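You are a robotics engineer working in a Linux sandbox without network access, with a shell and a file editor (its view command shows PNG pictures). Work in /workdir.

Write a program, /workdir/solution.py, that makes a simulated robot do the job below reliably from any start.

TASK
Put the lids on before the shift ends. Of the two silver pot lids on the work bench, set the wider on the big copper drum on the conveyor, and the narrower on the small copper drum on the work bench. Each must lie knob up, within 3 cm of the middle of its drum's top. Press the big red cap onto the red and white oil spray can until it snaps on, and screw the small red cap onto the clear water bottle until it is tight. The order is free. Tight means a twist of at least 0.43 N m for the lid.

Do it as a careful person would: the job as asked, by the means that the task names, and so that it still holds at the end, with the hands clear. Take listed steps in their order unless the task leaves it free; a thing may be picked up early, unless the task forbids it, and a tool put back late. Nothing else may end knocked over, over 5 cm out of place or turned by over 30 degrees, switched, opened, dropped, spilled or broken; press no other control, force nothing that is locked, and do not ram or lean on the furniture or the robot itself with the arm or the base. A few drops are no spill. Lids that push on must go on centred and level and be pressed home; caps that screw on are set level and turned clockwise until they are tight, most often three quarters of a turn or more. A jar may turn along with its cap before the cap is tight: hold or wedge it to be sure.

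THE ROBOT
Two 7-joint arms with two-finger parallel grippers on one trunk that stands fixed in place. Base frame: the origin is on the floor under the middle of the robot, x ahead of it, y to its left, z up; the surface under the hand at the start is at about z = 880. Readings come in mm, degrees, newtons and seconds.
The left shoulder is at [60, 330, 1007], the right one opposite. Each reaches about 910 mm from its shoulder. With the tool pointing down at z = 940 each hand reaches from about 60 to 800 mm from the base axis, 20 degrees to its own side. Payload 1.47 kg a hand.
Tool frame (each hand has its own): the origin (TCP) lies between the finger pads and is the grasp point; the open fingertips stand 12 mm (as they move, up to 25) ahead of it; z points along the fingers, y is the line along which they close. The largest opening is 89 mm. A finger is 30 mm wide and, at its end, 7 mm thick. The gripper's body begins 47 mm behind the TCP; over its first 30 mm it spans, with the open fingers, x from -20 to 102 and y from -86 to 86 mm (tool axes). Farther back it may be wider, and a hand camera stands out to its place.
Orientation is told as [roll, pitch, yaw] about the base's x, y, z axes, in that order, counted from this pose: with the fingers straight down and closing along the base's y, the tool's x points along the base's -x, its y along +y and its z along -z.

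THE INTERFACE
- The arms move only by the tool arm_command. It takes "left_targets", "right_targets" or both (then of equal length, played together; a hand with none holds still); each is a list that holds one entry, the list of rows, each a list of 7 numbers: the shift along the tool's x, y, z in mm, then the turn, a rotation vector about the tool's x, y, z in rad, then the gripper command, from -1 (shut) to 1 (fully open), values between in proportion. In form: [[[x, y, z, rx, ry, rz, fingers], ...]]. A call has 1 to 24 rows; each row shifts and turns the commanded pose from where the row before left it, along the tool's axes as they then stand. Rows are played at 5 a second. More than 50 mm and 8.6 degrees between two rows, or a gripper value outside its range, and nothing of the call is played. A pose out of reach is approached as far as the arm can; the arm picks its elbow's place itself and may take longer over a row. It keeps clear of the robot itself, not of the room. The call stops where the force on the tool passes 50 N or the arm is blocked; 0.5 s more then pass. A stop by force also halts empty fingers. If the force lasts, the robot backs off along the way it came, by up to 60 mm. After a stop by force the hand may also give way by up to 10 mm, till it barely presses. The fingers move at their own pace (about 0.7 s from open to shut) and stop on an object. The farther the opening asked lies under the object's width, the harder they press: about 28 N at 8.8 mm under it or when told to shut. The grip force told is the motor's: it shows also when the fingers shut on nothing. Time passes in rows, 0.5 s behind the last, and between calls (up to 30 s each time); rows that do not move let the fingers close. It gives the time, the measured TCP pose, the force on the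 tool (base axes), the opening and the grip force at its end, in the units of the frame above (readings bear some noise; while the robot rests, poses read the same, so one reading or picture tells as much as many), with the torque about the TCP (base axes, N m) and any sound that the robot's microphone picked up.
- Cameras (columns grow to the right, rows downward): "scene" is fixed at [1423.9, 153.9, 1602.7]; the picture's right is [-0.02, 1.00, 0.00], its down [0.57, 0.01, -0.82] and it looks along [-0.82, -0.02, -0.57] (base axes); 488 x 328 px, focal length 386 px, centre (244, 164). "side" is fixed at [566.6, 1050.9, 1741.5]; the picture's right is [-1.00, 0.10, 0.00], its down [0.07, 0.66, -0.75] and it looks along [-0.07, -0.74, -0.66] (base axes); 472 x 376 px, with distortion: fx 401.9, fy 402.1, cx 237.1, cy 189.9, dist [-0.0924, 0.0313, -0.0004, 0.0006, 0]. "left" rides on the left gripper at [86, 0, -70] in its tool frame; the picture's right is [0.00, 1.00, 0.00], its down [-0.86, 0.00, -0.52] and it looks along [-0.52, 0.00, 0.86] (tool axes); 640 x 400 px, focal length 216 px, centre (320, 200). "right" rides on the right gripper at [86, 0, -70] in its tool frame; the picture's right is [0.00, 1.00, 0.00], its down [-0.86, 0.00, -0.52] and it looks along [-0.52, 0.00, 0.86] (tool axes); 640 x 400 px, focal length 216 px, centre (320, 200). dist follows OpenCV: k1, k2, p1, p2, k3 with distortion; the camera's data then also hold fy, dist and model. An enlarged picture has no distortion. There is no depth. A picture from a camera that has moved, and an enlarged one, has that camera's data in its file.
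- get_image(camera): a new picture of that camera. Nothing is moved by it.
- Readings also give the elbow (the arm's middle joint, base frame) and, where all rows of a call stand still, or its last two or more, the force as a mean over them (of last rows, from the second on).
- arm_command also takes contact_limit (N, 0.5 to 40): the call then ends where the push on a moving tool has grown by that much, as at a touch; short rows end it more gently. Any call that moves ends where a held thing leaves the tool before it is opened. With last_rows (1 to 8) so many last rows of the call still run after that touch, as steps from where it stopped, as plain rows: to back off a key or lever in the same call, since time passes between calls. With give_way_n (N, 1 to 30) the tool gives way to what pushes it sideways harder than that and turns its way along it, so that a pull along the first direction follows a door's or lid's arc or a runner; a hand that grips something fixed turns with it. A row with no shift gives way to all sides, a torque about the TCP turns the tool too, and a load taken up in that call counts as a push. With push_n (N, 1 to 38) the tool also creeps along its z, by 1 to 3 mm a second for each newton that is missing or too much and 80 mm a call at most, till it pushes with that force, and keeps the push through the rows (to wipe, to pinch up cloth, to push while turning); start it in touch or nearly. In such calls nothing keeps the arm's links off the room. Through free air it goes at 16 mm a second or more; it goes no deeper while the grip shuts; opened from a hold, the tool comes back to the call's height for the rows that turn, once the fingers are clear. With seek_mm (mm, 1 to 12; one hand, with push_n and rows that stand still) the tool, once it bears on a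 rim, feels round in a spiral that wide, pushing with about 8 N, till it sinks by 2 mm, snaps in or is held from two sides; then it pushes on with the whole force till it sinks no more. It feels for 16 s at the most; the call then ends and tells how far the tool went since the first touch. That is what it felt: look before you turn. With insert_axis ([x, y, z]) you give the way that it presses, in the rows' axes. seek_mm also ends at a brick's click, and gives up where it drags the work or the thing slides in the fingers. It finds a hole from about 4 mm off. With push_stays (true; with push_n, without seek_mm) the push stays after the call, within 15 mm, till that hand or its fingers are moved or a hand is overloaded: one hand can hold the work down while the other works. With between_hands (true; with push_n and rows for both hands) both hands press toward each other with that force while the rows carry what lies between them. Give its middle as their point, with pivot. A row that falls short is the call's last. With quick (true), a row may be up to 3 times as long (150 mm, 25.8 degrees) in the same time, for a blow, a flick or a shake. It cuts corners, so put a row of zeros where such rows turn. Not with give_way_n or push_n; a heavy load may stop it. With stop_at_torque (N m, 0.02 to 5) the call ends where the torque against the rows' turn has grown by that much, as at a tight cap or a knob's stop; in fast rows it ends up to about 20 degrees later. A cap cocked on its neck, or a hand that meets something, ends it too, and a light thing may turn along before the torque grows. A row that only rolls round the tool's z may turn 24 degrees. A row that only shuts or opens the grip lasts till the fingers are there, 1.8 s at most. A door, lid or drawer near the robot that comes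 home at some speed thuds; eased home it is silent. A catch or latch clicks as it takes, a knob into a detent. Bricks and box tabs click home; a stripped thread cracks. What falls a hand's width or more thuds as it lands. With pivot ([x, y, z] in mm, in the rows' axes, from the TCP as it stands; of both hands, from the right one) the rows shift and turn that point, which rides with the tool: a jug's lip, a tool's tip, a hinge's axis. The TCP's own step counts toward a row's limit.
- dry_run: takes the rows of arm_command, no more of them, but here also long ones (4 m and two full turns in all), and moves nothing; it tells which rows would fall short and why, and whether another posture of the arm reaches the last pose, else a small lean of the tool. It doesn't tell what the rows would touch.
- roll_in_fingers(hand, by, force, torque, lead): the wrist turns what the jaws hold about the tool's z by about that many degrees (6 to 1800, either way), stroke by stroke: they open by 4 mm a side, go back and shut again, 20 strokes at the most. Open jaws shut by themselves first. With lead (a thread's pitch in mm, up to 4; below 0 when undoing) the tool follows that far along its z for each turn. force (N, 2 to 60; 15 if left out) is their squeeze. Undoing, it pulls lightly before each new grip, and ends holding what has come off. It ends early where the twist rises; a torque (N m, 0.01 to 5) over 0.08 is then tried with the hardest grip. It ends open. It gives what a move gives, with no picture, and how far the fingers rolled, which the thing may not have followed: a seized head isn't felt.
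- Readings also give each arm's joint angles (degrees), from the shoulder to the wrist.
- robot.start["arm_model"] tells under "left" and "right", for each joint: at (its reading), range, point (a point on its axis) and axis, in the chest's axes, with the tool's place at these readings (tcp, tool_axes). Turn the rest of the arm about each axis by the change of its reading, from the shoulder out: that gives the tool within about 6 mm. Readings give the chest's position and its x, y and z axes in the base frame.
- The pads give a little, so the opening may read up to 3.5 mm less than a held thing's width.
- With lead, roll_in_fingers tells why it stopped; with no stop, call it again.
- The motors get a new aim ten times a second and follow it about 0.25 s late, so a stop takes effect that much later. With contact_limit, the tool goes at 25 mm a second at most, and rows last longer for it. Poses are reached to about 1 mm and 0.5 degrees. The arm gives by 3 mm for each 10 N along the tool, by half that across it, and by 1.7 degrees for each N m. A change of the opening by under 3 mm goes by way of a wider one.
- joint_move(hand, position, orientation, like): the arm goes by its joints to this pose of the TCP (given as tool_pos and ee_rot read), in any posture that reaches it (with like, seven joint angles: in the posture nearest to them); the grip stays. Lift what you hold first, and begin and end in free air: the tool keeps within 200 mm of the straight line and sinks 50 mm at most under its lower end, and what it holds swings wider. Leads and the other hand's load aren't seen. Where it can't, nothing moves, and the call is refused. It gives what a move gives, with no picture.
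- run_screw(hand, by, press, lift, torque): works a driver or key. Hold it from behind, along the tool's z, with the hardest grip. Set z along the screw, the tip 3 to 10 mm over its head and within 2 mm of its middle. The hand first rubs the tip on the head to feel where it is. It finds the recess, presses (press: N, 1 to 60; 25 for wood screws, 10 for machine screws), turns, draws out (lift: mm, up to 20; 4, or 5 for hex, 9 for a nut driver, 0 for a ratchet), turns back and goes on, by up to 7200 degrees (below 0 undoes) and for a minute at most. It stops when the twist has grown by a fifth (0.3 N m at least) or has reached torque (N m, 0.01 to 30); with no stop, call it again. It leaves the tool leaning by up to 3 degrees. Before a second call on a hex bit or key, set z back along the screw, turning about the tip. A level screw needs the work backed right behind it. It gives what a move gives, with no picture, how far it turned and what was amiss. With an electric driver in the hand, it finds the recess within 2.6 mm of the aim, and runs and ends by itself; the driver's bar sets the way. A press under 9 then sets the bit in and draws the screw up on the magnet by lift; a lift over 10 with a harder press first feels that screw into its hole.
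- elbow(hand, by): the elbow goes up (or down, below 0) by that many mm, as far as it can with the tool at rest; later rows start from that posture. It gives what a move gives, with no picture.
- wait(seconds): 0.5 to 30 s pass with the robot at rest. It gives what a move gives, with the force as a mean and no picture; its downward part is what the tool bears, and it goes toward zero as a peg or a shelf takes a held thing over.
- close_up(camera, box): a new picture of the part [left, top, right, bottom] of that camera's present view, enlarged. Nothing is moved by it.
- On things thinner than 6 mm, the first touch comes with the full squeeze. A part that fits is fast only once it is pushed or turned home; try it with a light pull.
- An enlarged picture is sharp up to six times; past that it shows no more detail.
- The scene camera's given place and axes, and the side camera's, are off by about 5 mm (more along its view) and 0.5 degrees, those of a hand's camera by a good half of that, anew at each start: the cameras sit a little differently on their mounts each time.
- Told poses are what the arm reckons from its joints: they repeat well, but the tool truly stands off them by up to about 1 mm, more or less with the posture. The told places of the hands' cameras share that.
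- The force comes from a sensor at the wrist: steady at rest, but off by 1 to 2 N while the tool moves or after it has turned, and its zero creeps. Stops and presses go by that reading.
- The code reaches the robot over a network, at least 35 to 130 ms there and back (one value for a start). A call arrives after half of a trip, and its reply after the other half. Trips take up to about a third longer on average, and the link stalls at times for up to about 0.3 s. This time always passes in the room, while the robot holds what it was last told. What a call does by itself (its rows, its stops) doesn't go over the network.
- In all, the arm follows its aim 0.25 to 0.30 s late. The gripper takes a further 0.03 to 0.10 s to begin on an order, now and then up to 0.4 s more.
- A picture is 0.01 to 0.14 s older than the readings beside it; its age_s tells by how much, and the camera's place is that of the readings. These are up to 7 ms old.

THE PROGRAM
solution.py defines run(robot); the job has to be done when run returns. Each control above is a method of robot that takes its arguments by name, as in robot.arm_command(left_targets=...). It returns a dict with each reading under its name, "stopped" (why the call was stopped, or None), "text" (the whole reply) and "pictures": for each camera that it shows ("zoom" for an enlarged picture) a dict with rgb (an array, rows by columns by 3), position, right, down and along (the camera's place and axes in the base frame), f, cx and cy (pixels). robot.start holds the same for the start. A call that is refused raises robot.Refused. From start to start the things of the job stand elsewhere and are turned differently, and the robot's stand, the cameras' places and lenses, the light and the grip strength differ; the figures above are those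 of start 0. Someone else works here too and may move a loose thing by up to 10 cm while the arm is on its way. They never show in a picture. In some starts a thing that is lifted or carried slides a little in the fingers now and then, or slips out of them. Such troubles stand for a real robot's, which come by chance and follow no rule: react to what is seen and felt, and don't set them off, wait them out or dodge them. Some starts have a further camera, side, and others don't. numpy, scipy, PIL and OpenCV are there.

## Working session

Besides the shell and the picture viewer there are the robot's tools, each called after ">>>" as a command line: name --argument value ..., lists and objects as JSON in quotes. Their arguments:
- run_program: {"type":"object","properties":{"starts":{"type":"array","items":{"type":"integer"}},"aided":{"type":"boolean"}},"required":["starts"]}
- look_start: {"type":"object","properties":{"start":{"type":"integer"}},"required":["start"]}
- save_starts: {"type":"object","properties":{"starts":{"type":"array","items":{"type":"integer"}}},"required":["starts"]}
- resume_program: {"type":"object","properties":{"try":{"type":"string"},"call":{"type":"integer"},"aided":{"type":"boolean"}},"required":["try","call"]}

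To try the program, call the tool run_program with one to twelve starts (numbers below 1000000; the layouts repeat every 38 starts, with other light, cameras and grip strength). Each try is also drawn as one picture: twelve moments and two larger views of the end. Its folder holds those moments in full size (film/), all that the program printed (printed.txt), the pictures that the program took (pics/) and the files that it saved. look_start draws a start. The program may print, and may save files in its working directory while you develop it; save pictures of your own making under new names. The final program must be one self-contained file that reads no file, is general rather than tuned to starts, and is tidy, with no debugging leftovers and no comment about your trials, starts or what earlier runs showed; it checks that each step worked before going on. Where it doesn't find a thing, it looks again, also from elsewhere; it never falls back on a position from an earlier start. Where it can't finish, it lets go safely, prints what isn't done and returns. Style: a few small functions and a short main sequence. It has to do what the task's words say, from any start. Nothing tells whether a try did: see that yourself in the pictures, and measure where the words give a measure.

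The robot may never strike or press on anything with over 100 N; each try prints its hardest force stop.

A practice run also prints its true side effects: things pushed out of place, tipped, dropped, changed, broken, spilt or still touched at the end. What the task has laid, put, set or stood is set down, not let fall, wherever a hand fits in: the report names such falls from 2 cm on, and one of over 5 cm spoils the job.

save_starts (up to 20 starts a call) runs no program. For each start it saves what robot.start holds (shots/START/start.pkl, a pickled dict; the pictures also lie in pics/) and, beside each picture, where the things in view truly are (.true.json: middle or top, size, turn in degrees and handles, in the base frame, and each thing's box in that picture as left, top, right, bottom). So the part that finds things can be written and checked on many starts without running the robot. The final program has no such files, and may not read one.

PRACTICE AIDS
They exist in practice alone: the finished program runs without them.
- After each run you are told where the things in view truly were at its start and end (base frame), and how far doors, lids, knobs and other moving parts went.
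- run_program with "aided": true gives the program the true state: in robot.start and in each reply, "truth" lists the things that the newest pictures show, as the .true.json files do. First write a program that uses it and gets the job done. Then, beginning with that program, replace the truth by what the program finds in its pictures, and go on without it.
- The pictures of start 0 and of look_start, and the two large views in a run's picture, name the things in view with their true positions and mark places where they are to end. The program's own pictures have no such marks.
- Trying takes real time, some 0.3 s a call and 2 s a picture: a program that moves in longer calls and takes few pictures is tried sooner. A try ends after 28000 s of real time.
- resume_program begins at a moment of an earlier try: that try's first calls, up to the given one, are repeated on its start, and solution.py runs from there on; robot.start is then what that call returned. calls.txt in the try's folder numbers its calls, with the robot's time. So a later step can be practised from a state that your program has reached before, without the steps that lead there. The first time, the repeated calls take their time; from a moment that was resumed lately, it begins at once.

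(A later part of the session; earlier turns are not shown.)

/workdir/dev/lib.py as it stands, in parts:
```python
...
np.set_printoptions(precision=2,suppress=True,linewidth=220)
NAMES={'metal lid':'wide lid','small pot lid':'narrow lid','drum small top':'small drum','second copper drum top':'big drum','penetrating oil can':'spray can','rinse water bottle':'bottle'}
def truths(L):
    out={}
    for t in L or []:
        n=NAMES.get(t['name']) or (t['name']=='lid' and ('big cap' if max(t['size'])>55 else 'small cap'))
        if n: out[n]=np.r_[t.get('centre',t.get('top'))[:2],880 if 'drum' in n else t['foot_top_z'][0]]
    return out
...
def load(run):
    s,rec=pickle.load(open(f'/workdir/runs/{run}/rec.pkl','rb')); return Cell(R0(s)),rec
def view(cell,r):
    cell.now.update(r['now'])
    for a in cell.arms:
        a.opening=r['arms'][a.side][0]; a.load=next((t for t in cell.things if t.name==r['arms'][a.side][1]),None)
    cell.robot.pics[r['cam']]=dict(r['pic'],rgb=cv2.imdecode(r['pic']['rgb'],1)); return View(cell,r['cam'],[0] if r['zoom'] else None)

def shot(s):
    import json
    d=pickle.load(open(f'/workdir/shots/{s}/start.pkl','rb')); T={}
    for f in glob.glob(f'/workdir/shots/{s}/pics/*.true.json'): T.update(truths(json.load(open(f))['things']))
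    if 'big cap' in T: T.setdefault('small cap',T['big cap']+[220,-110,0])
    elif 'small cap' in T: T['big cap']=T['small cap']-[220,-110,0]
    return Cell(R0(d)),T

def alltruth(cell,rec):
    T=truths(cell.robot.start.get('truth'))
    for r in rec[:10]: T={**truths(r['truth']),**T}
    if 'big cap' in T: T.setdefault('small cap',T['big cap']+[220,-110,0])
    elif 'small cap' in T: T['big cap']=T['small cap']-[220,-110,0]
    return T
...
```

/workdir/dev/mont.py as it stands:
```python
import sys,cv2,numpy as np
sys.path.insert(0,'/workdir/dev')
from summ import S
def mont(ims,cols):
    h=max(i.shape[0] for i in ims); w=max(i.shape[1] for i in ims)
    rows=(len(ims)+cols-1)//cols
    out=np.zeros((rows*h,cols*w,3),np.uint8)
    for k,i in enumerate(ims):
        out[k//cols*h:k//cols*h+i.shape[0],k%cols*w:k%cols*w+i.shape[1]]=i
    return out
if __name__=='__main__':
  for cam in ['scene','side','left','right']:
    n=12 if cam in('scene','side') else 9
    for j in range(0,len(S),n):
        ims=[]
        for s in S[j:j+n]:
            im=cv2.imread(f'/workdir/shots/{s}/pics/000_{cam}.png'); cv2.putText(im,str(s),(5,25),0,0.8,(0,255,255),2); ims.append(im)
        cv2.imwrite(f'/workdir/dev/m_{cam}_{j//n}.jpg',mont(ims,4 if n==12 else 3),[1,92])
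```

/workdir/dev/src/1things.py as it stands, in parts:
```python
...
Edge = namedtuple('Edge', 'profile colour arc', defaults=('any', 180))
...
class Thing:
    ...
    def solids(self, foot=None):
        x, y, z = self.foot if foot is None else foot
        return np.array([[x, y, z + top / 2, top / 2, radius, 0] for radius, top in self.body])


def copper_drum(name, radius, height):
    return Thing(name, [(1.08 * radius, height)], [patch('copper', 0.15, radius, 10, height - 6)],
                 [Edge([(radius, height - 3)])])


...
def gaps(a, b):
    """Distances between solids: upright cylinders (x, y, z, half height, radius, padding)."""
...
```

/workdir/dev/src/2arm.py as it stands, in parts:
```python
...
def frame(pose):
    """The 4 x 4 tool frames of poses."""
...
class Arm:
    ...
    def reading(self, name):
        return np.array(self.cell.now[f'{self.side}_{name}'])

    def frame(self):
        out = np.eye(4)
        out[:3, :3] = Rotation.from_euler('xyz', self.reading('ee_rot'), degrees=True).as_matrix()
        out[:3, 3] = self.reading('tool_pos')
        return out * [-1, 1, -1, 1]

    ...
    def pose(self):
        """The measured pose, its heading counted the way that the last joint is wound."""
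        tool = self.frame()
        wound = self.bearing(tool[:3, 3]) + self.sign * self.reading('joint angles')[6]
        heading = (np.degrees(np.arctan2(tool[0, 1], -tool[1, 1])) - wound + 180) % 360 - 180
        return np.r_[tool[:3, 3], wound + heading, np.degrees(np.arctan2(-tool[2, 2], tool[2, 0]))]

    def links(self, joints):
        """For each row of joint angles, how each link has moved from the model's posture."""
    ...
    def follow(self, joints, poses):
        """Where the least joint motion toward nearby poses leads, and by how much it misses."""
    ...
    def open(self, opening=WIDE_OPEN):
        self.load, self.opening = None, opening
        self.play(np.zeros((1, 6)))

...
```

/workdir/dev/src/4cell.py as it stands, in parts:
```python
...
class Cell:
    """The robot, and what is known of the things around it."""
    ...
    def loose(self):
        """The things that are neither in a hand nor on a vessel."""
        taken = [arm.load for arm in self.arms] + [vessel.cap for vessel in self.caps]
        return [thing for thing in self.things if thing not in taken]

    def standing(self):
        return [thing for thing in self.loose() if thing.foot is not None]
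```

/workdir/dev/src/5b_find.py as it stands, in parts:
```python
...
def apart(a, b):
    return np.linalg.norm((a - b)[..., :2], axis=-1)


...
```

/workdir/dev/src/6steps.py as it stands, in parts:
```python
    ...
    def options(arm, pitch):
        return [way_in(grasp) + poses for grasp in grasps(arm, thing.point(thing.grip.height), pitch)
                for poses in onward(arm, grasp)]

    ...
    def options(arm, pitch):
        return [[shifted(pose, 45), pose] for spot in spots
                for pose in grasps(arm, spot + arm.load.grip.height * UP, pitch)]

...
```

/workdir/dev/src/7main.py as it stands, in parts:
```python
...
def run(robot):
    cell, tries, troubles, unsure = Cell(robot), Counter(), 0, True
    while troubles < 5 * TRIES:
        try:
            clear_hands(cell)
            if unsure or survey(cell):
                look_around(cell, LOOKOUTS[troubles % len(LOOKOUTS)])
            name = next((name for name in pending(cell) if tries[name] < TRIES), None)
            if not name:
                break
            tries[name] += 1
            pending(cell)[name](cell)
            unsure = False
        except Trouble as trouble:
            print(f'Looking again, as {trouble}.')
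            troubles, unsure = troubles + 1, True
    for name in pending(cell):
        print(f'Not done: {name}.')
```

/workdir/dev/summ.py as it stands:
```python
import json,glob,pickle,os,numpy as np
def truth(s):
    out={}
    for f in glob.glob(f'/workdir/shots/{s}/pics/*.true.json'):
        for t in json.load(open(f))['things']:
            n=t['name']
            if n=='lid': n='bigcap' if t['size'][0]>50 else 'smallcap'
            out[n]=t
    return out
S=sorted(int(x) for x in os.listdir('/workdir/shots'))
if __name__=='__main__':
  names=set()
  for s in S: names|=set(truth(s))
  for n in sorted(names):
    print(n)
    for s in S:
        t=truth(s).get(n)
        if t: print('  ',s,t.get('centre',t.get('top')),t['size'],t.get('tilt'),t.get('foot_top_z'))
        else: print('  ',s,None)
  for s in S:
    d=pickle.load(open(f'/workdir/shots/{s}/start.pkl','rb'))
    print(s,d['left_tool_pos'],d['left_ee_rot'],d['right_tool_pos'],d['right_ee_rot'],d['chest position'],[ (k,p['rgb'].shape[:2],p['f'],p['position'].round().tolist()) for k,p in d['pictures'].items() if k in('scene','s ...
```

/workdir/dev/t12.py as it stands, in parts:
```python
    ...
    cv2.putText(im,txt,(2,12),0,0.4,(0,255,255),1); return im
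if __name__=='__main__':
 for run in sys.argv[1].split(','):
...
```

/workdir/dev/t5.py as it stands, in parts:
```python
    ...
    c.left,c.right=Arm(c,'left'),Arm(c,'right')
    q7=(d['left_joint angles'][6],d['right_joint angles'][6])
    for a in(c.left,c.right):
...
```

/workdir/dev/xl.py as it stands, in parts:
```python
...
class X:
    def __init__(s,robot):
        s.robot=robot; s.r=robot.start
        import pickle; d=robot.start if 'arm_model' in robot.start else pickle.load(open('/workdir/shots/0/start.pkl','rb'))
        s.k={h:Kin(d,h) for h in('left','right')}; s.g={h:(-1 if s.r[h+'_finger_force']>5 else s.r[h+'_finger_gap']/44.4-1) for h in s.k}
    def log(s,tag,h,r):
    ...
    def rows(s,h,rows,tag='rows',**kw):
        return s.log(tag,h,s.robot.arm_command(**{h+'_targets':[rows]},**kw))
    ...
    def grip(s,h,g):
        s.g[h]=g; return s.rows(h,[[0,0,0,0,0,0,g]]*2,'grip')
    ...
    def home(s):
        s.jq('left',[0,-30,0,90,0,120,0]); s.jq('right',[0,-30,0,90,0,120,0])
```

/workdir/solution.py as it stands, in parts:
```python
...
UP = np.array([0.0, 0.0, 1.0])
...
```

View /workdir/dev/v.jpg

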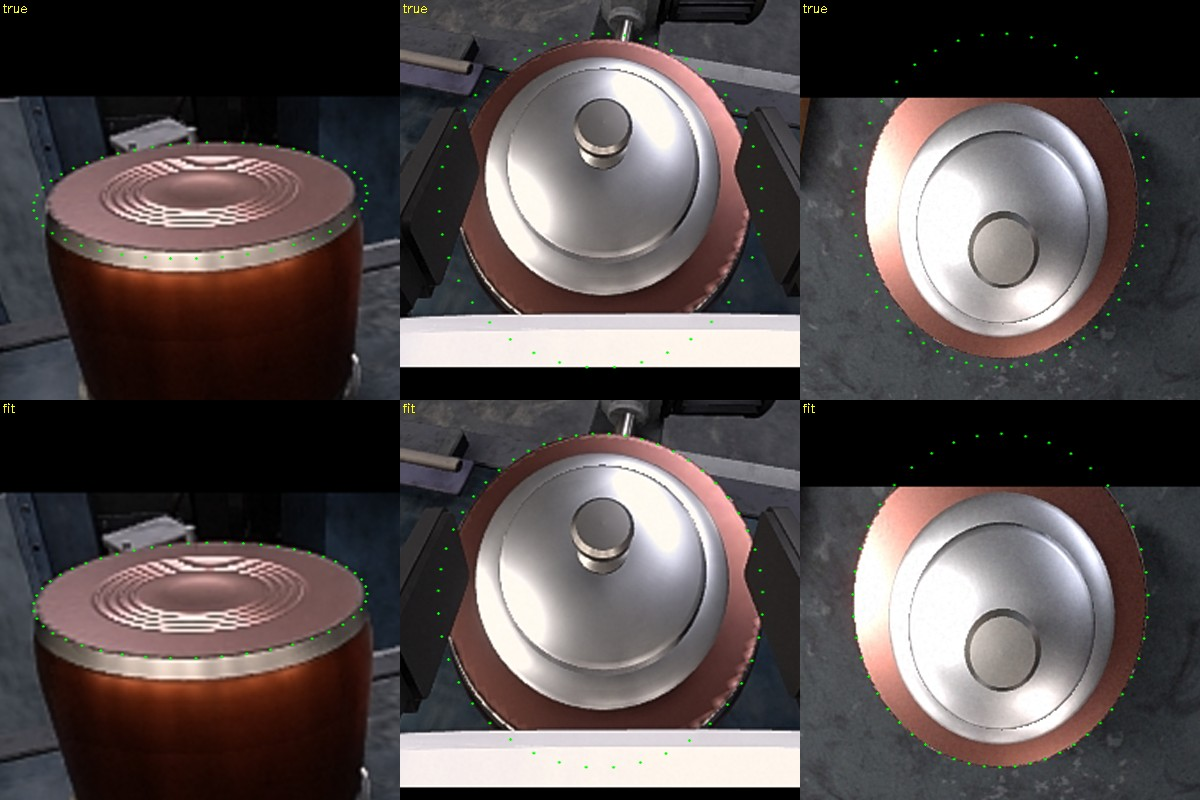

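```bash
cd /workdir/dev; cat > t16.py <<'E'
from t12 import *
cell,rec=load('012_start7')
for k in(.89,.9,.91,.92,.93):
  o=[]
  for i,t in((88,cell.drums[0]),(98,cell.drums[0]),(138,cell.drums[1])):
    r=rec[i]; v=view(cell,r); T=alltruth(cell,rec); f,sc=fit([Edge([(t.radius/1.08*k,t.height)])],v,T[t.name],[25,25,12]); o+=[f-T[t.name],round(float(sc),2)]
  print(k,*o)
E
python3 t16.py
cat > log.py <<'E'


# ---- logging and recording (development only)
import pickle,time as _time,traceback as _tb
_print=print; _lf=open('log.txt','w')
def print(*a,**k):
    _print(*a,file=_lf,flush=True)
    if not str(a[0]).startswith((' ','==')): _print(*a)
np.set_printoptions(precision=1,suppress=True,linewidth=220)
_N={'metal lid':'wide lid','small pot lid':'narrow lid','drum small top':'small drum','second copper drum top':'big drum','penetrating oil can':'spray can','rinse water bottle':'bottle'}
_T={}; _tilt={}; _n=[0]
def _absorb(r):
    for t in r.get('truth') or []:
        n=_N.get(t['name']) or (t['name']=='lid' and ('big cap' if max(t['size'])>55 else 'small cap'))
        if n: _T[n]=np.r_[t.get('centre',t.get('top'))[:2],880 if 'drum' in n else t['foot_top_z'][0]]; _tilt[n]=t.get('tilt',0)
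_call=Cell.call; _rec=[]
def _logged(self,name,**a):
    _n[0]+=1; r=_call(self,name,**a)
    if not _T: _absorb(self.robot.start)
    if name in('get_image','close_up'):
        _absorb(r)
        p=dict(r['pictures']['zoom' if name=='close_up' else a['camera']]); p['rgb']=cv2.imencode('.png',p['rgb'])[1]
        _rec.append(dict(cam=a['camera'],zoom=name=='close_up',pic=p,tag=getattr(self,'tag',''),truth=r.get('truth'),T=dict(_T),
            now={k:v for k,v in self.now.items() if k not in('pictures','truth','text')},
            arms={m.side:(m.opening,m.load and m.load.name) for m in self.arms},feet={t.name:t.foot for t in self.loose()}))
    elif name!='wait':
        h=a.get('hand') or ('left' if 'left_targets' in a else 'right'); arm=self.arms[h=='right']
        extra=[l for l in r['text'].split('\n') if not l.startswith(('left_','right_','chest','time_s','stopped')) and 'joints allow' not in l and l!=r['stopped']]
        print(f"  #{_n[0]} [{r['time_s']:.0f}] {name[:3]} {h[0]} {arm.pose()} F{np.round(r.get(h+'_mean force',r[h+'_contact_force']),1)} Mz{r[h+'_ft_torque'][2]} gap {r[h+'_finger_gap']} q{np.round(r[h+'_joint angles']).astype(int)}",a.get('contact_limit',''),(r['stopped'] or '').replace('the force on the tool changed by as much','TOUCH')[:90],extra or '')
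    return r
Cell.call=_logged
def _wrap(name,after=None,tag=None):
    f=globals()[name]
    def g(*a,**k):
        cell=a[0] if isinstance(a[0],Cell) else getattr(a[0],'cell',None)
        if tag: cell.tag=tag(*a)
        if not after: print('==',name,*[getattr(x,'name',getattr(x,'side','')) for x in (*a,*k.values())])
        else: old={t:t.foot for t in cell.things}
        r=f(*a,**k)
        if after: after(r,old,*a)
        return r
    globals()[name]=g
def _errs(cell): return ' '.join(f"{t.name}:{'None' if t.foot is None else round(np.linalg.norm(t.foot-_T[t.name])) if t.name in _T else t.foot.round()}"+(f' TILT{_tilt[t.name]}' if (_tilt.get(t.name) or 0)>3 else '') for t in cell.loose())
_wrap('plan',lambda w,o,arm,options,touched,margin,*a:print('  plan',arm.side,[t.name for t in touched],'pitch',options[0][0][4],'margin',margin,w and (round(w.score),[b.name for b in w.blockers])))
_wrap('survey',lambda r,o,cell:print('  survey @%d'%len(_rec),_errs(cell),*[f'UNSEEN {t.name}' for t in r],*[f'MOVED {t.name} {t.foot-o[t]}' for t in cell.standing() if t.foot is not o[t]]),lambda *a:'survey')
_wrap('look_around',lambda r,o,cell,*a:print('  around @%d'%len(_rec),_errs(cell)),lambda *a:'around')
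_wrap('measure',lambda r,o,arm,t:print('  measure',t.name,t.foot,'err',t.foot-_T.get(t.name,t.foot)),lambda arm,t:'measure '+(t.cap or t).name)
_wrap('in_hand',lambda r,o,arm:print('  in hand',r@arm.frame()[:3,:3]),lambda arm:'held '+arm.load.name)
def _fit(r,o,arm,edges,foot,reach):
    n=arm.cell.tag.split(' ',1)[1]; _rec[-1]['fit']=(foot,reach,r[0],r[1])
    print('  fit @%d'%(len(_rec)-1),arm.side,arm.cell.tag,'score %.2f'%r[1],'raw err',(r[0]-_T.get(n,r[0]))@arm.frame()[:3,:3],'tilt',_tilt.get(n))
_wrap('close_fit',_fit)
for _f in 'close_can close_bottle lay_lid put_back relocate put_down hold_bottle screw_cap'.split(): _wrap(_f)
_run=run
def run(robot):
    t=_time.time()
    if NOSIDE and int(robot.start['pictures']['scene']['position'][0]*10)%2: robot.start['pictures'].pop('side',None); print('  no side')
    try: _run(robot)
    finally:
        s=dict(robot.start); pickle.dump((s,_rec),open('rec.pkl','wb')); print('real',round(_time.time()-t))
NOSIDE=True
E
cat > mock.py <<'E'
# kinematic mock: mock.py layouts faults seeds [v]
import sys,os; os.environ['OMP_NUM_THREADS']='1'
import lib
from lib import *
from summ import S
from multiprocessing import Pool
import traceback,io,contextlib
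class Mock:
    Refused=KeyError
    def __init__(s,n,faults,seed):
        c,s.T=shot(n); s.start=c.robot.start; s.c=c; s.rng=np.random.default_rng(seed*100+n); s.t=0; s.held={}; s.on={}; s.notes=[]; s.mingap=(99,''); s.pics=0
        s.by={t.name:t for t in c.things}; s.home=dict(s.T); s.shift=s.T['big cap']-[330,80,880]
        s.moves=sorted(s.rng.uniform(30,300,faults.count('m'))); s.drops=faults.count('d'); s.snapped=False; s.tight=False
    def sync(s,a,q):
        T=a.links(q[None])[0,6]@a.tool; n=s.c.now; n[a.side+'_joint angles']=q; n[a.side+'_tool_pos']=T[:3,3]
        n[a.side+'_ee_rot']=Rotation.from_matrix(T[:3,:3]*[-1,1,-1]).as_euler('xyz',degrees=True)
        if a.side in s.held: nm,off=s.held[a.side]; s.T[nm]=T[:3,3]+off
    def reply(s,stopped=None,text=''): return dict({k:v for k,v in s.c.now.items() if k.startswith(('left_','right_'))},stopped=stopped,text=text,time_s=s.t)
    def free(s,nm,p,m=10):
        q=p-s.shift; t=s.by[nm]
        return 185+.5*t.radius<q[0]<672-t.radius and -290+t.radius<q[1]<620 and all(gaps(t.solids(p),s.by[o].solids(f)).min()>m for o,f in s.T.items() if o!=nm and o not in s.on) and all(gaps(t.solids(p),a.solids(a.reading('joint angles'))[0]).min()>m for a in s.c.arms)
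    def floor(s,nm):
        p=s.T[nm]; v={'big cap':'spray can','small cap':'bottle'}.get(nm)
        if v and apart(p,s.T[v])<30: return s.T[v][2]+s.by[v].seat+15*(apart(p,s.T[v])>(1.1 if v=='bottle' else 4))
        return max([880]+[880+d.height for d in s.c.drums if apart(p,s.T[d.name])<d.radius])
    def arm_command(s,left_targets=None,right_targets=None,contact_limit=None):
        a=s.c.arms[left_targets is None]; rows=np.array((left_targets or right_targets)[0]); s.t+=.6; text=''; n=s.c.now
        assert len(rows)<=24 and np.linalg.norm(rows[:,:3],axis=1).max()<50 and np.linalg.norm(rows[:,3:6],axis=1).max()<.15
        F=a.frame(); want=(rows[0,6]+1)*44.5; tcp=F[:3,3]
        if want<1 and a.side not in s.held and n[a.side+'_finger_gap']>1:
            n[a.side+'_finger_gap']=0
            for nm,p in s.T.items():
                if nm not in s.on and apart(p,tcp)<15 and 0<tcp[2]-p[2]<s.by[nm].height+10 and 'drum' not in nm:
                    n[a.side+'_finger_gap']=34 if nm=='bottle' and tcp[2]>1100 else s.by[nm].grip.width-1; s.held[a.side]=(nm,p-tcp)
        elif want>1:
            n[a.side+'_finger_gap']=want
            if a.side in s.held:
                nm=s.held.pop(a.side)[0]; z=s.floor(nm)
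                if s.T[nm][2]-z>10: s.notes.append(f'FELL {nm}')
                s.T[nm]=np.r_[s.T[nm][:2],z]
                if 'cap' in nm and z>1005 and z!=1024: s.on[nm]=1
        for r in rows:
            s.t+=.2; D=np.eye(4); D[:3,3]=r[:3]; D[:3,:3]=Rotation.from_rotvec(r[3:6]).as_matrix(); F=F@D
            pose=np.r_[F[:3,3],np.degrees(np.arctan2(F[0,1],-F[1,1])),np.degrees(np.arctan2(-F[2,2],F[2,0]))]
            q=a.reading('joint angles')[None]
            for _ in range(2): q,miss=a.follow(q,pose[None])
            if miss>2 or (q<a.limits[0]).any() or (q>a.limits[1]).any(): s.notes.append(f'REACH {a.side} {pose.round()}'); return s.reply()
            s.sync(a,q[0]); nm=s.held.get(a.side,[None])[0]
            body=a.solids(q,None,n[a.side+'_finger_gap'])[0]
            if nm: body=np.vstack([body,s.by[nm].solids(s.T[nm])])
            for o,p in s.T.items():
                if o in s.on or o==nm or apart(p,pose)<(100 if pose[4]<50 else 65): continue
                g=gaps(body,s.by[o].solids(p)).min(); s.mingap=min(s.mingap,(round(float(g)),f'{a.side} {o} t{s.t:.0f}'))
            if nm and contact_limit and s.T[nm][2]<s.floor(nm)+.5 and (F[:3,:3]@r[:3])[2]<0:
                if nm=='big cap' and contact_limit>10: text='heard: snap'; s.snapped=True
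                return s.reply('touch',text)
            if nm and s.drops and s.T[nm][2]>890 and s.rng.random()<.01:
                for k in range(1,99):
                    p=np.r_[s.T[nm][:2]+s.rng.normal(0,3*k,2),880]
                    if s.free(nm,p,0) or s.T[nm][2]<910: break
                s.T[nm]=p; s.held.pop(a.side); n[a.side+'_finger_gap']=0; s.drops-=1; s.notes.append(f'drop {nm}'); return s.reply('left the tool')
            if s.moves and s.t>s.moves[0]:
                o=s.rng.choice([t.name for t in s.c.things[2:]]); an=s.rng.uniform(0,7); p=s.T[o]+s.rng.uniform(40,100)*np.array([np.cos(an),np.sin(an),0])
                if o not in s.on and p[2]<885 and s.free(o,p,20) and all(np.linalg.norm(b.pose()[:3]-s.T[o])>280 for b in s.c.arms): s.home[o]=s.home[o]+p-s.T[o]; s.T[o]=p; s.moves.pop(0); s.notes.append(f'move {o} t{s.t:.0f}')
        return s.reply()
    def wait(s,seconds): s.t+=seconds; return s.reply()
    def joint_move(s,hand,position,orientation,like):
        a=s.c.arms[hand=='right']; q=np.array([like],float)
        for _ in range(3): q,_=a.follow(q,a.pose()[None])
        s.sync(a,q[0]); s.t+=1.5; return s.reply()
    def roll_in_fingers(s,hand,**k): s.t+=25; s.tight=len(s.held)==2; s.held.pop(hand); s.c.now[hand+'_finger_gap']=51; return s.reply('the twist at the wrist rose to the torque asked for','fingers rolled: 270')
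class V:
    def __init__(s,cell,camera,box=None): s.m=cell.robot; s.m.pics+=1
def likeness(thing,views,feet):
    m=views[0].m; v={'big cap':'spray can','small cap':'bottle'}.get(thing.name)
    p=m.T[v]+m.by[v].seat*UP if thing.name in m.on else m.T[thing.name]
    return .8*np.exp(-(np.linalg.norm(feet-p-m.rng.normal(0,3.5,3)*[1,1,0],axis=1)/18)**2)
def close_fit(arm,edges,foot,reach):
    m=arm.cell.robot; m.pics+=2; t=next(t for t in arm.cell.things if t.edges is edges); v={'big cap':'spray can','small cap':'bottle'}.get(t.name)
    p=m.T[v]+(m.by[v].seat-1)*UP if t.name in m.on else m.T[t.name]
    return p+m.rng.normal(0,.6,3)*(arm.load is not t),.6*(np.abs(p-foot).max()<reach+4),arm.pose()[:3]+100*UP
lib.View,lib.likeness,lib.close_fit=V,likeness,close_fit
_rel,_plan=lib.relocate,lib.plan
def relocate(cell,thing,*a,**k): cell.robot.notes.append('>'+thing.name[-3:]); print('== relocate',thing.name); return _rel(cell,thing,*a,**k)
def plan(arm,options,touched,margin,*a,**k):
    w=_plan(arm,options,touched,margin,*a,**k); print(f'  t{arm.cell.robot.t:.0f} plan',arm.side,[t.name for t in touched],'pitch',options[0][0][4],'margin',margin,w and (round(w.score),[b.name for b in w.blockers],w.work[min(2,len(w.work)-1)].round(),w.work[-1].round())); return w
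lib.relocate,lib.plan=relocate,plan
def one(a):
    n,faults,seed=a; m=Mock(n,faults,seed); lib.RANDOM=np.random.default_rng(seed); t=time.time(); out=io.StringIO()
    with contextlib.redirect_stdout(out):
        try: lib.run(m)
        except Exception: print('CRASH',traceback.format_exc()[-600:])
    L=out.getvalue().splitlines(); e=[round(float(np.linalg.norm(m.T[l.name]-m.T[d.name]-d.height*UP))) for l,d in zip(m.c.lids,m.c.drums)]+[round(float(apart(m.T[v],m.home[v]))) for v in('bottle','spray can')]
    ok=m.snapped and m.tight and max(e[:2])<30
    return f"{n}/{seed} {'ok ' if ok else 'BAD'} {m.t:.0f}s cpu{time.time()-t:.0f} p{m.pics} {e} {m.mingap if m.mingap[0]<10 else ''} {' '.join(m.notes[:12])} "+('\n'+'\n'.join(L) if len(sys.argv)>4 else str(dict(Counter(l.replace('Looking again, as ','') for l in L if not l.startswith((' ','==')) or 'CRASH' in out.getvalue() and 'plan' not in l)) or ''))
if __name__=='__main__':
    N=[s for s in S if s<38] if sys.argv[1]=='all' else map(int,sys.argv[1].split(','))
    with Pool(2) as p:
        for r in p.imap(one,[(n,sys.argv[2],int(k)) for n in N for k in sys.argv[3].split(',')]): print(r,flush=True)
E
sed -i 's/\[Edge(\[(radius, height - 3)\])\]/[Edge([(0.91 * radius, height)])]/' src/1things.py; python3 mock.py 0 - 0 v
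```

```text
0.89 [-21.91   6.38   4.53] 0.6 [ 1.95 -1.13  2.57] 0.41 [ 2.57 -0.1   5.25] 0.5
0.9 [-16.87   4.42   2.98] 0.6 [ 2.98 -0.82 -0.41] 0.41 [ 2.37 -0.1   3.09] 0.49
0.91 [-11.52   2.88   1.44] 0.6 [ 4.12 -0.62 -3.19] 0.41 [ 1.54 -0.93 -0.93] 0.49
0.92 [-6.48  1.23  0.  ] 0.59 [ 5.04 -0.41 -6.28] 0.41 [ 1.75 -0.51 -2.47] 0.49
0.93 [-1.23 -0.31 -1.54] 0.59 [ 6.07 -0.21 -9.26] 0.41 [ 0.93 -1.23 -5.25] 0.49
0/0 BAD 1s cpu0 p0 [393, 341, 0, 0]   
  t0 plan right [] pitch 90.0 margin 12 (73, [], array([ 380., -430., 1280.,  -95.,   90.]), array([ 380., -430., 1280.,  -95.,   90.]))
CRASH 7, in play
    reply = self.cell.call('arm_command', **{f'{self.side}_targets': [rows]}, **options)
  File "/workdir/dev/src/4cell.py", line 21, in call
    reply = getattr(self.robot, name)(**arguments)
  File "/workdir/dev/mock.py", line 52, in arm_command
    if o in s.on or o==nm or apart(p,pose)<(100 if pose[4]<50 else 65): continue
                             ~~~~~^^^^^^^^
  File "/workdir/dev/src/5b_find.py", line 8, in apart
    return np.linalg.norm((a - b)[..., :2], axis=-1)
                           ~~^~~
ValueError: operands could not be broadcast together with shapes (3,) (5,) 
```

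```bash
cd /workdir/dev && wc -l src/* mock.py log.py lib.py && cat build.sh && cat src/0head.py src/1things.py src/2arm.py
```

```text
   22 src/0head.py
  100 src/1things.py
  190 src/2arm.py
  107 src/3plan.py
   39 src/4cell.py
  123 src/5a_view.py
   92 src/5b_find.py
  288 src/6steps.py
   46 src/7main.py
   99 mock.py
   61 log.py
   44 lib.py
 1211 total
#!/bin/bash
# build.sh aided|dev|final
cd /workdir/dev
case $1 in
 aided) cat src/[0-4]*.py stub.py src/[6-9]*.py log.py > ../solution.py;;
 dev) cat src/*.py log.py > ../solution.py;;
 final) cat src/*.py > ../solution.py;;
esac
python3 -m py_compile ../solution.py && wc -l ../solution.py
"""Put the pot lids on the copper drums and the red caps on the spray can and the bottle.

Lengths are in mm, angles in degrees.  A pose of a hand is (x, y, z, heading, pitch): the
fingers point toward the heading, pitch degrees below level, and close along a level line.
"""
from collections import Counter, namedtuple
from functools import partial

import cv2
import numpy as np
from scipy.spatial.transform import Rotation

BENCH = 880.0
UP = np.array([0.0, 0.0, 1.0])
WIDE_OPEN = 89.0
RANDOM = np.random.default_rng(0)


class Trouble(Exception):
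    """A step did not go as planned."""


# ---------------------------------------------------------------- the things of the job

Mark = namedtuple('Mark', 'colour contrast angles inner outer')
Edge = namedtuple('Edge', 'profile colour arc', defaults=('any', 180))
Grip = namedtuple('Grip', 'width height pitches')


def around(arc, count):
    """Angles spread evenly over arc degrees to both sides."""
    return np.linspace(-arc, arc, 2 * count + 1)[1::2]


def patch(colour, contrast, radius, bottom, top):
    """The mark of a squat cylinder that has more of a colour than what is behind it."""
    inset = min(5, (top - bottom) / 2)
    return Mark(colour, contrast, around(180, 16),
                [(radius - 7, bottom + inset), (radius - 7, top - inset)],
                [(radius + 7, bottom - inset), (radius + 7, top + inset)])


def column(colour, contrast, radius, bottom, top):
    """The mark of a tall cylinder that has more of a colour than what is beside it."""
    heights = np.linspace(bottom, top, 16)
    return Mark(colour, contrast, [-85, 85] * 8,
                [[(radius - 8, h)] for h in heights], [[(radius + 8, h)] for h in heights])


def band(colour, contrast, radius, height, beside):
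    """The mark of a band that has more of a colour than the height beside it."""
    return Mark(colour, contrast, around(80, 16), [(radius, height)], [(radius, beside)])


class Thing:
    """A round thing that stands upright; heights count from its foot.

    body:  its bulk, as cylinders (radius, top)
    marks: what it is recognised by from afar
    edges: the outlines by which it is measured from close by
    grip:  how it is taken
    seat:  the height at which a cap comes to rest on it
    """

    def __init__(self, name, body, marks, edges, grip=None, seat=None):
        self.name, self.body, self.marks, self.edges = name, body, marks, edges
        self.grip, self.seat = grip, seat
        self.radius, self.height = np.max(body, axis=0)
        self.foot, self.cap, self.closed = None, None, False

    def point(self, height):
        if self.foot is None:
            raise Trouble(f'the {self.name} is nowhere to be seen')
        return self.foot + height * UP

    def solids(self, foot=None):
        x, y, z = self.foot if foot is None else foot
        return np.array([[x, y, z + top / 2, top / 2, radius, 0] for radius, top in self.body])


def copper_drum(name, radius, height):
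    return Thing(name, [(1.08 * radius, height)], [patch('copper', 0.15, radius, 10, height - 6)],
                 [Edge([(0.91 * radius, height)])])


def pot_lid(name, radius, pitches):
    return Thing(name, [(radius, 12), (0.8 * radius, 28), (20, 62)],
                 [patch('white', 0.5, radius, 3, 3)],
                 [Edge([(radius, 2)]), Edge([(19, 57)])], Grip(38, 55, pitches))


def red_cap(name, profile, grip_height):
    radius, height = np.max(profile, axis=0)
    return Thing(name, [(radius, height)], [patch('red', 0.4, radius, 0, height)],
                 [Edge(profile)], Grip(2 * radius, grip_height, (90, 72, 55)))


def spray_can():
    marks = [column('white', 0.5, 33, 30, 125),
             band('red', 0.2, 32, 12, -12), band('red', 0.2, 32, 12, 50)]
    edges = [Edge([(33, 0), (32.3, 130)]), Edge([(16.8, 146)]), Edge([(7.8, 160)])]
    return Thing('spray can', [(33, 176)], marks, edges, Grip(66, 124, (90, 60, 10)), seat=131)


def water_bottle():
    marks = [Mark('red', 0.05, around(180, 16), [(15, 223)], [(32, 213), (32, 233)]),
             band('teal', 0.1, 38, 133, 165), band('white', 0.4, 37, 8, -12),
             column('white', 0.3, 38, 30, 170)]
    edges = [Edge([(17, 220)], 'red', 90), Edge([(15.5, 225)], 'red', 90)]
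    return Thing('bottle', [(38, 175), (28, 205), (18, 250)], marks, edges,
                 Grip(73, 130, (6,)), seat=228)


def gaps(a, b):
    """Distances between solids: upright cylinders (x, y, z, half height, radius, padding)."""
    a, b = a[..., None, :].astype(np.float32), b.astype(np.float32)
    across = np.sqrt((a[..., 0] - b[:, 0]) ** 2 + (a[..., 1] - b[:, 1]) ** 2) - a[..., 4] - b[:, 4]
    above = np.abs(a[..., 2] - b[:, 2]) - a[..., 3] - b[:, 3]
    outside = np.sqrt(np.maximum(across, 0) ** 2 + np.maximum(above, 0) ** 2)
    return outside + np.minimum(np.maximum(across, above), 0) - a[..., 5] - b[:, 5]


# ---------------------------------------------------------------- the arms

# Chains of balls (x, y, z, radius) that enclose links 1 to 6 of the right arm, measured from
# its shoulder with all joints at zero.  The left arm is its mirror image.
LINKS = [
    [(0, 0, -45, 54), (0, -8, 0, 56)],
    [(0, 75, 0, 54), (0, 75, 115, 52), (0, 0, 120, 50), (0, 0, 190, 48)],
    [(22, 18, 245, 44), (52, 25, 293, 50)],
    [(52, -20, 293, 48), (52, -68, 293, 50), (-25, -68, 380, 50), (-25, 0, 390, 47),
     (-25, 0, 480, 46)],
    [(-25, -20, 510, 42), (-25, -55, 570, 40), (-25, -58, 635, 44)],
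    [(-25, -20, 635, 44), (-25, 22, 635, 45), (-101, 0, 630, 47), (-101, 0, 740, 42)],
]
POST = np.array([[-95, 0, 1300, 600, 70, 0]])


def frame(pose):
    """The 4 x 4 tool frames of poses."""
    pose = np.asarray(pose, float)
    h, p = np.radians(pose[..., 3]), np.radians(pose[..., 4])
    out = np.zeros(pose.shape[:-1] + (4, 4))
    out[..., :3, 0] = np.stack([np.cos(h) * np.sin(p), np.sin(h) * np.sin(p), np.cos(p)], -1)
    out[..., :2, 1] = np.stack([np.sin(h), -np.cos(h)], -1)
    out[..., :3, 2] = np.stack([np.cos(h) * np.cos(p), np.sin(h) * np.cos(p), -np.sin(p)], -1)
    out[..., :3, 3], out[..., 3, 3] = pose[..., :3], 1
    return out


def shifted(pose, up=0.0, back=0.0):
    """The pose raised, and drawn back level against its heading."""
    h = np.radians(pose[3])
    return pose + np.array([-back * np.cos(h), -back * np.sin(h), up, 0, 0])


def beads(chain):
    """A chain of balls filled in so that they overlap."""
    chain = np.array(chain, float)
    return np.vstack([np.linspace(a, b, int(np.linalg.norm(b - a) / 48) + 1, endpoint=False)
                      for a, b in zip(chain, chain[1:])] + [chain[-1]])


def hand_balls(opening):
    """Balls that enclose the camera, the gripper's body and the fingers, in tool axes."""
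    half = np.vstack([beads([(0, 24, -110, 34), (0, 28, -72, 26)]),
                      beads([(0, 40 + 0.3 * opening, -58, 21), (0, opening / 2, 4, 17)])])
    return np.vstack([half, half * [1, -1, 1, 1], [(60, 0, -105, 18), (92, 0, -80, 26)]])


class Arm:
    """One arm: a model of its links, and the moves that it makes."""

    def __init__(self, cell, side):
        self.cell, self.side = cell, side
        self.sign = 1 if side == 'left' else -1
        self.ready = np.array([380, 430 * self.sign, 1280, 95 * self.sign, 90.0])
        self.opening = WIDE_OPEN
        self.load = None
        model, chest = cell.now['arm_model'][side], np.array(cell.now['chest position'])
        self.at, self.limits = np.array(model['at']), np.array(model['range']).T
        self.points, self.axes = np.array(model['point']) + chest, np.array(model['axis'])
        self.shoulder = self.points[0]
        self.tool = np.eye(4)
        self.tool[:3] = np.column_stack([*model['tool_axes'], model['tcp'] + chest])
        self.balls = [beads(chain) for chain in LINKS]
        for balls, link in zip(self.balls, self.links(np.zeros((1, 7)))[0]):
            upright = balls[:, :3] * [1, -self.sign, 1] + self.shoulder
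            balls[:, :3] = (upright - link[:3, 3]) @ link[:3, :3]
        self.way_out = [shifted(self.pose(), max(BENCH + 340 - self.pose()[2], 0))]

    def reading(self, name):
        return np.array(self.cell.now[f'{self.side}_{name}'])

    def frame(self):
        out = np.eye(4)
        out[:3, :3] = Rotation.from_euler('xyz', self.reading('ee_rot'), degrees=True).as_matrix()
        out[:3, 3] = self.reading('tool_pos')
        return out * [-1, 1, -1, 1]

    def bearing(self, point):
        return np.degrees(np.arctan2(point[1] - self.shoulder[1], point[0] - self.shoulder[0]))

    def distance(self, point):
        return np.linalg.norm(point[..., :2] - self.shoulder[:2], axis=-1)

    def pose(self):
        """The measured pose, its heading counted the way that the last joint is wound."""
        tool = self.frame()
        wound = self.bearing(tool[:3, 3]) + self.sign * self.reading('joint angles')[6]
        heading = (np.degrees(np.arctan2(tool[0, 1], -tool[1, 1])) - wound + 180) % 360 - 180
        return np.r_[tool[:3, 3], wound + heading, np.degrees(np.arctan2(-tool[2, 2], tool[2, 0]))]

    def links(self, joints):
        """For each row of joint angles, how each link has moved from the model's posture."""
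        angle = np.radians(joints - self.at)[..., None, None]
        cross = np.cross(np.eye(3), self.axes[:, None])
        out = np.tile(np.eye(4), (len(joints), 7, 1, 1))
        out[..., :3, :3] += np.sin(angle) * cross + (1 - np.cos(angle)) * (cross @ cross)
        out[..., :3, 3] = self.points - (out[..., :3, :3] @ self.points[..., None])[..., 0]
        for j in range(1, 7):
            out[:, j] = out[:, j - 1] @ out[:, j]
        return out

    def follow(self, joints, poses):
        """Where the least joint motion toward nearby poses leads, and by how much it misses."""
        goal = frame(poses)
        for _ in range(3):
            links = self.links(joints)
            tool = links[:, 6] @ self.tool
            axes = (links[..., :3, :3] @ self.axes[..., None])[..., 0]
            points = (links[..., :3, :3] @ self.points[..., None])[..., 0] + links[..., :3, 3]
            rates = np.concatenate([np.cross(axes, tool[:, None, :3, 3] - points), 300 * axes], 2)
            turn = np.cross(tool[:, :3, :3], goal[:, :3, :3], axis=1).sum(2) / 2
            error = np.concatenate([(goal - tool)[:, :3, 3], 300 * turn], 1)[..., None]
            step = rates @ np.linalg.solve(rates.transpose(0, 2, 1) @ rates + 20 * np.eye(6), error)
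            joints = joints + np.degrees(step[..., 0])
        return joints, np.linalg.norm(error, axis=(1, 2))

    def solids(self, joints, load=None, opening=WIDE_OPEN):
        """For each row of joint angles, solids that enclose the arm, the hand and its load."""
        links = self.links(np.atleast_2d(joints))
        links[:, 6] = links[:, 6] @ self.tool
        parts = []
        for link, balls in zip(links.swapaxes(0, 1), self.balls + [hand_balls(opening)]):
            part = np.zeros((len(link), len(balls), 6))
            part[..., :3] = balls[:, :3] @ link[:, :3, :3].swapaxes(1, 2) + link[:, None, :3, 3]
            part[..., 5] = balls[:, 3]
            parts.append(part)
        if load:
            parts.append(np.tile(load.solids(-load.grip.height * UP), (len(links), 1, 1)))
            parts[-1][..., :3] += links[:, 6, None, :3, 3]
        return np.concatenate(parts, 1)

    def play(self, rows, **options):
        """Play rows; tell whether they ran to their end."""
        fingers = -1.0 if self.load else 2 * self.opening / WIDE_OPEN - 1
        rows = [[*map(float, row), fingers] for row in rows]
        reply = self.cell.call('arm_command', **{f'{self.side}_targets': [rows]}, **options)
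        if self.load and self.reading('finger_gap') < 6:
            lost, self.load = self.load, None
            raise Trouble(f'the {lost.name} is not in the fingers')
        if reply['stopped'] and not options:
            raise Trouble(reply['stopped'])
        return not reply['stopped']

    def move(self, goal, step=32.0, **options):
        """Go straight to a pose in rows of about step mm; tell whether the hand got there."""
        start = self.pose()
        count = int(max(np.linalg.norm((goal - start)[:3]) / step,
                        np.linalg.norm((goal - start)[3:]) / 7)) + 1
        frames = frame(np.linspace(start, goal, count + 1))
        frames[0] = self.frame()
        steps = np.linalg.inv(frames[:-1]) @ frames[1:]
        rows = np.c_[steps[:, :3, 3], Rotation.from_matrix(steps[:, :3, :3]).as_rotvec()]
        return all(self.play(part, **options) for part in np.array_split(rows, (count + 23) // 24))

    def travel(self, poses, step=32.0):
        for pose in poses:
            if np.abs(pose - self.pose()).max() > 3:
                self.move(pose, step)

    def open(self, opening=WIDE_OPEN):
        self.load, self.opening = None, opening
        self.play(np.zeros((1, 6)))

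    def squeeze(self, thing):
        """Shut the fingers on a thing."""
        self.opening = 0
        self.play(np.zeros((2, 6)))
        if abs(self.reading('finger_gap') + 1 - thing.grip.width) > 6:
            raise Trouble(f'the fingers have no proper hold on the {thing.name}')

    def reach_in(self, poses):
        """Go through the poses, feeling the way to the last one, and remember the way out."""
        for pose in poses[:-1]:
            self.travel([pose])
            self.way_out.append(pose)
        if not any(self.move(poses[-1], step, contact_limit=4) for step in (5, 2)):
            raise Trouble('the hand touched something on its way in')

    def touch_down(self, pose):
        """Lower the load till it touches; return how far above the pose that was."""
        if self.pose()[2] < pose[2] + 25 or self.move(shifted(pose, 20), 5, contact_limit=4):
            self.move(shifted(pose, -25), 2, contact_limit=3)
        return self.pose()[2] - pose[2]

    def back_out(self):
        while self.way_out:
            self.travel([self.way_out.pop()], 20)
```

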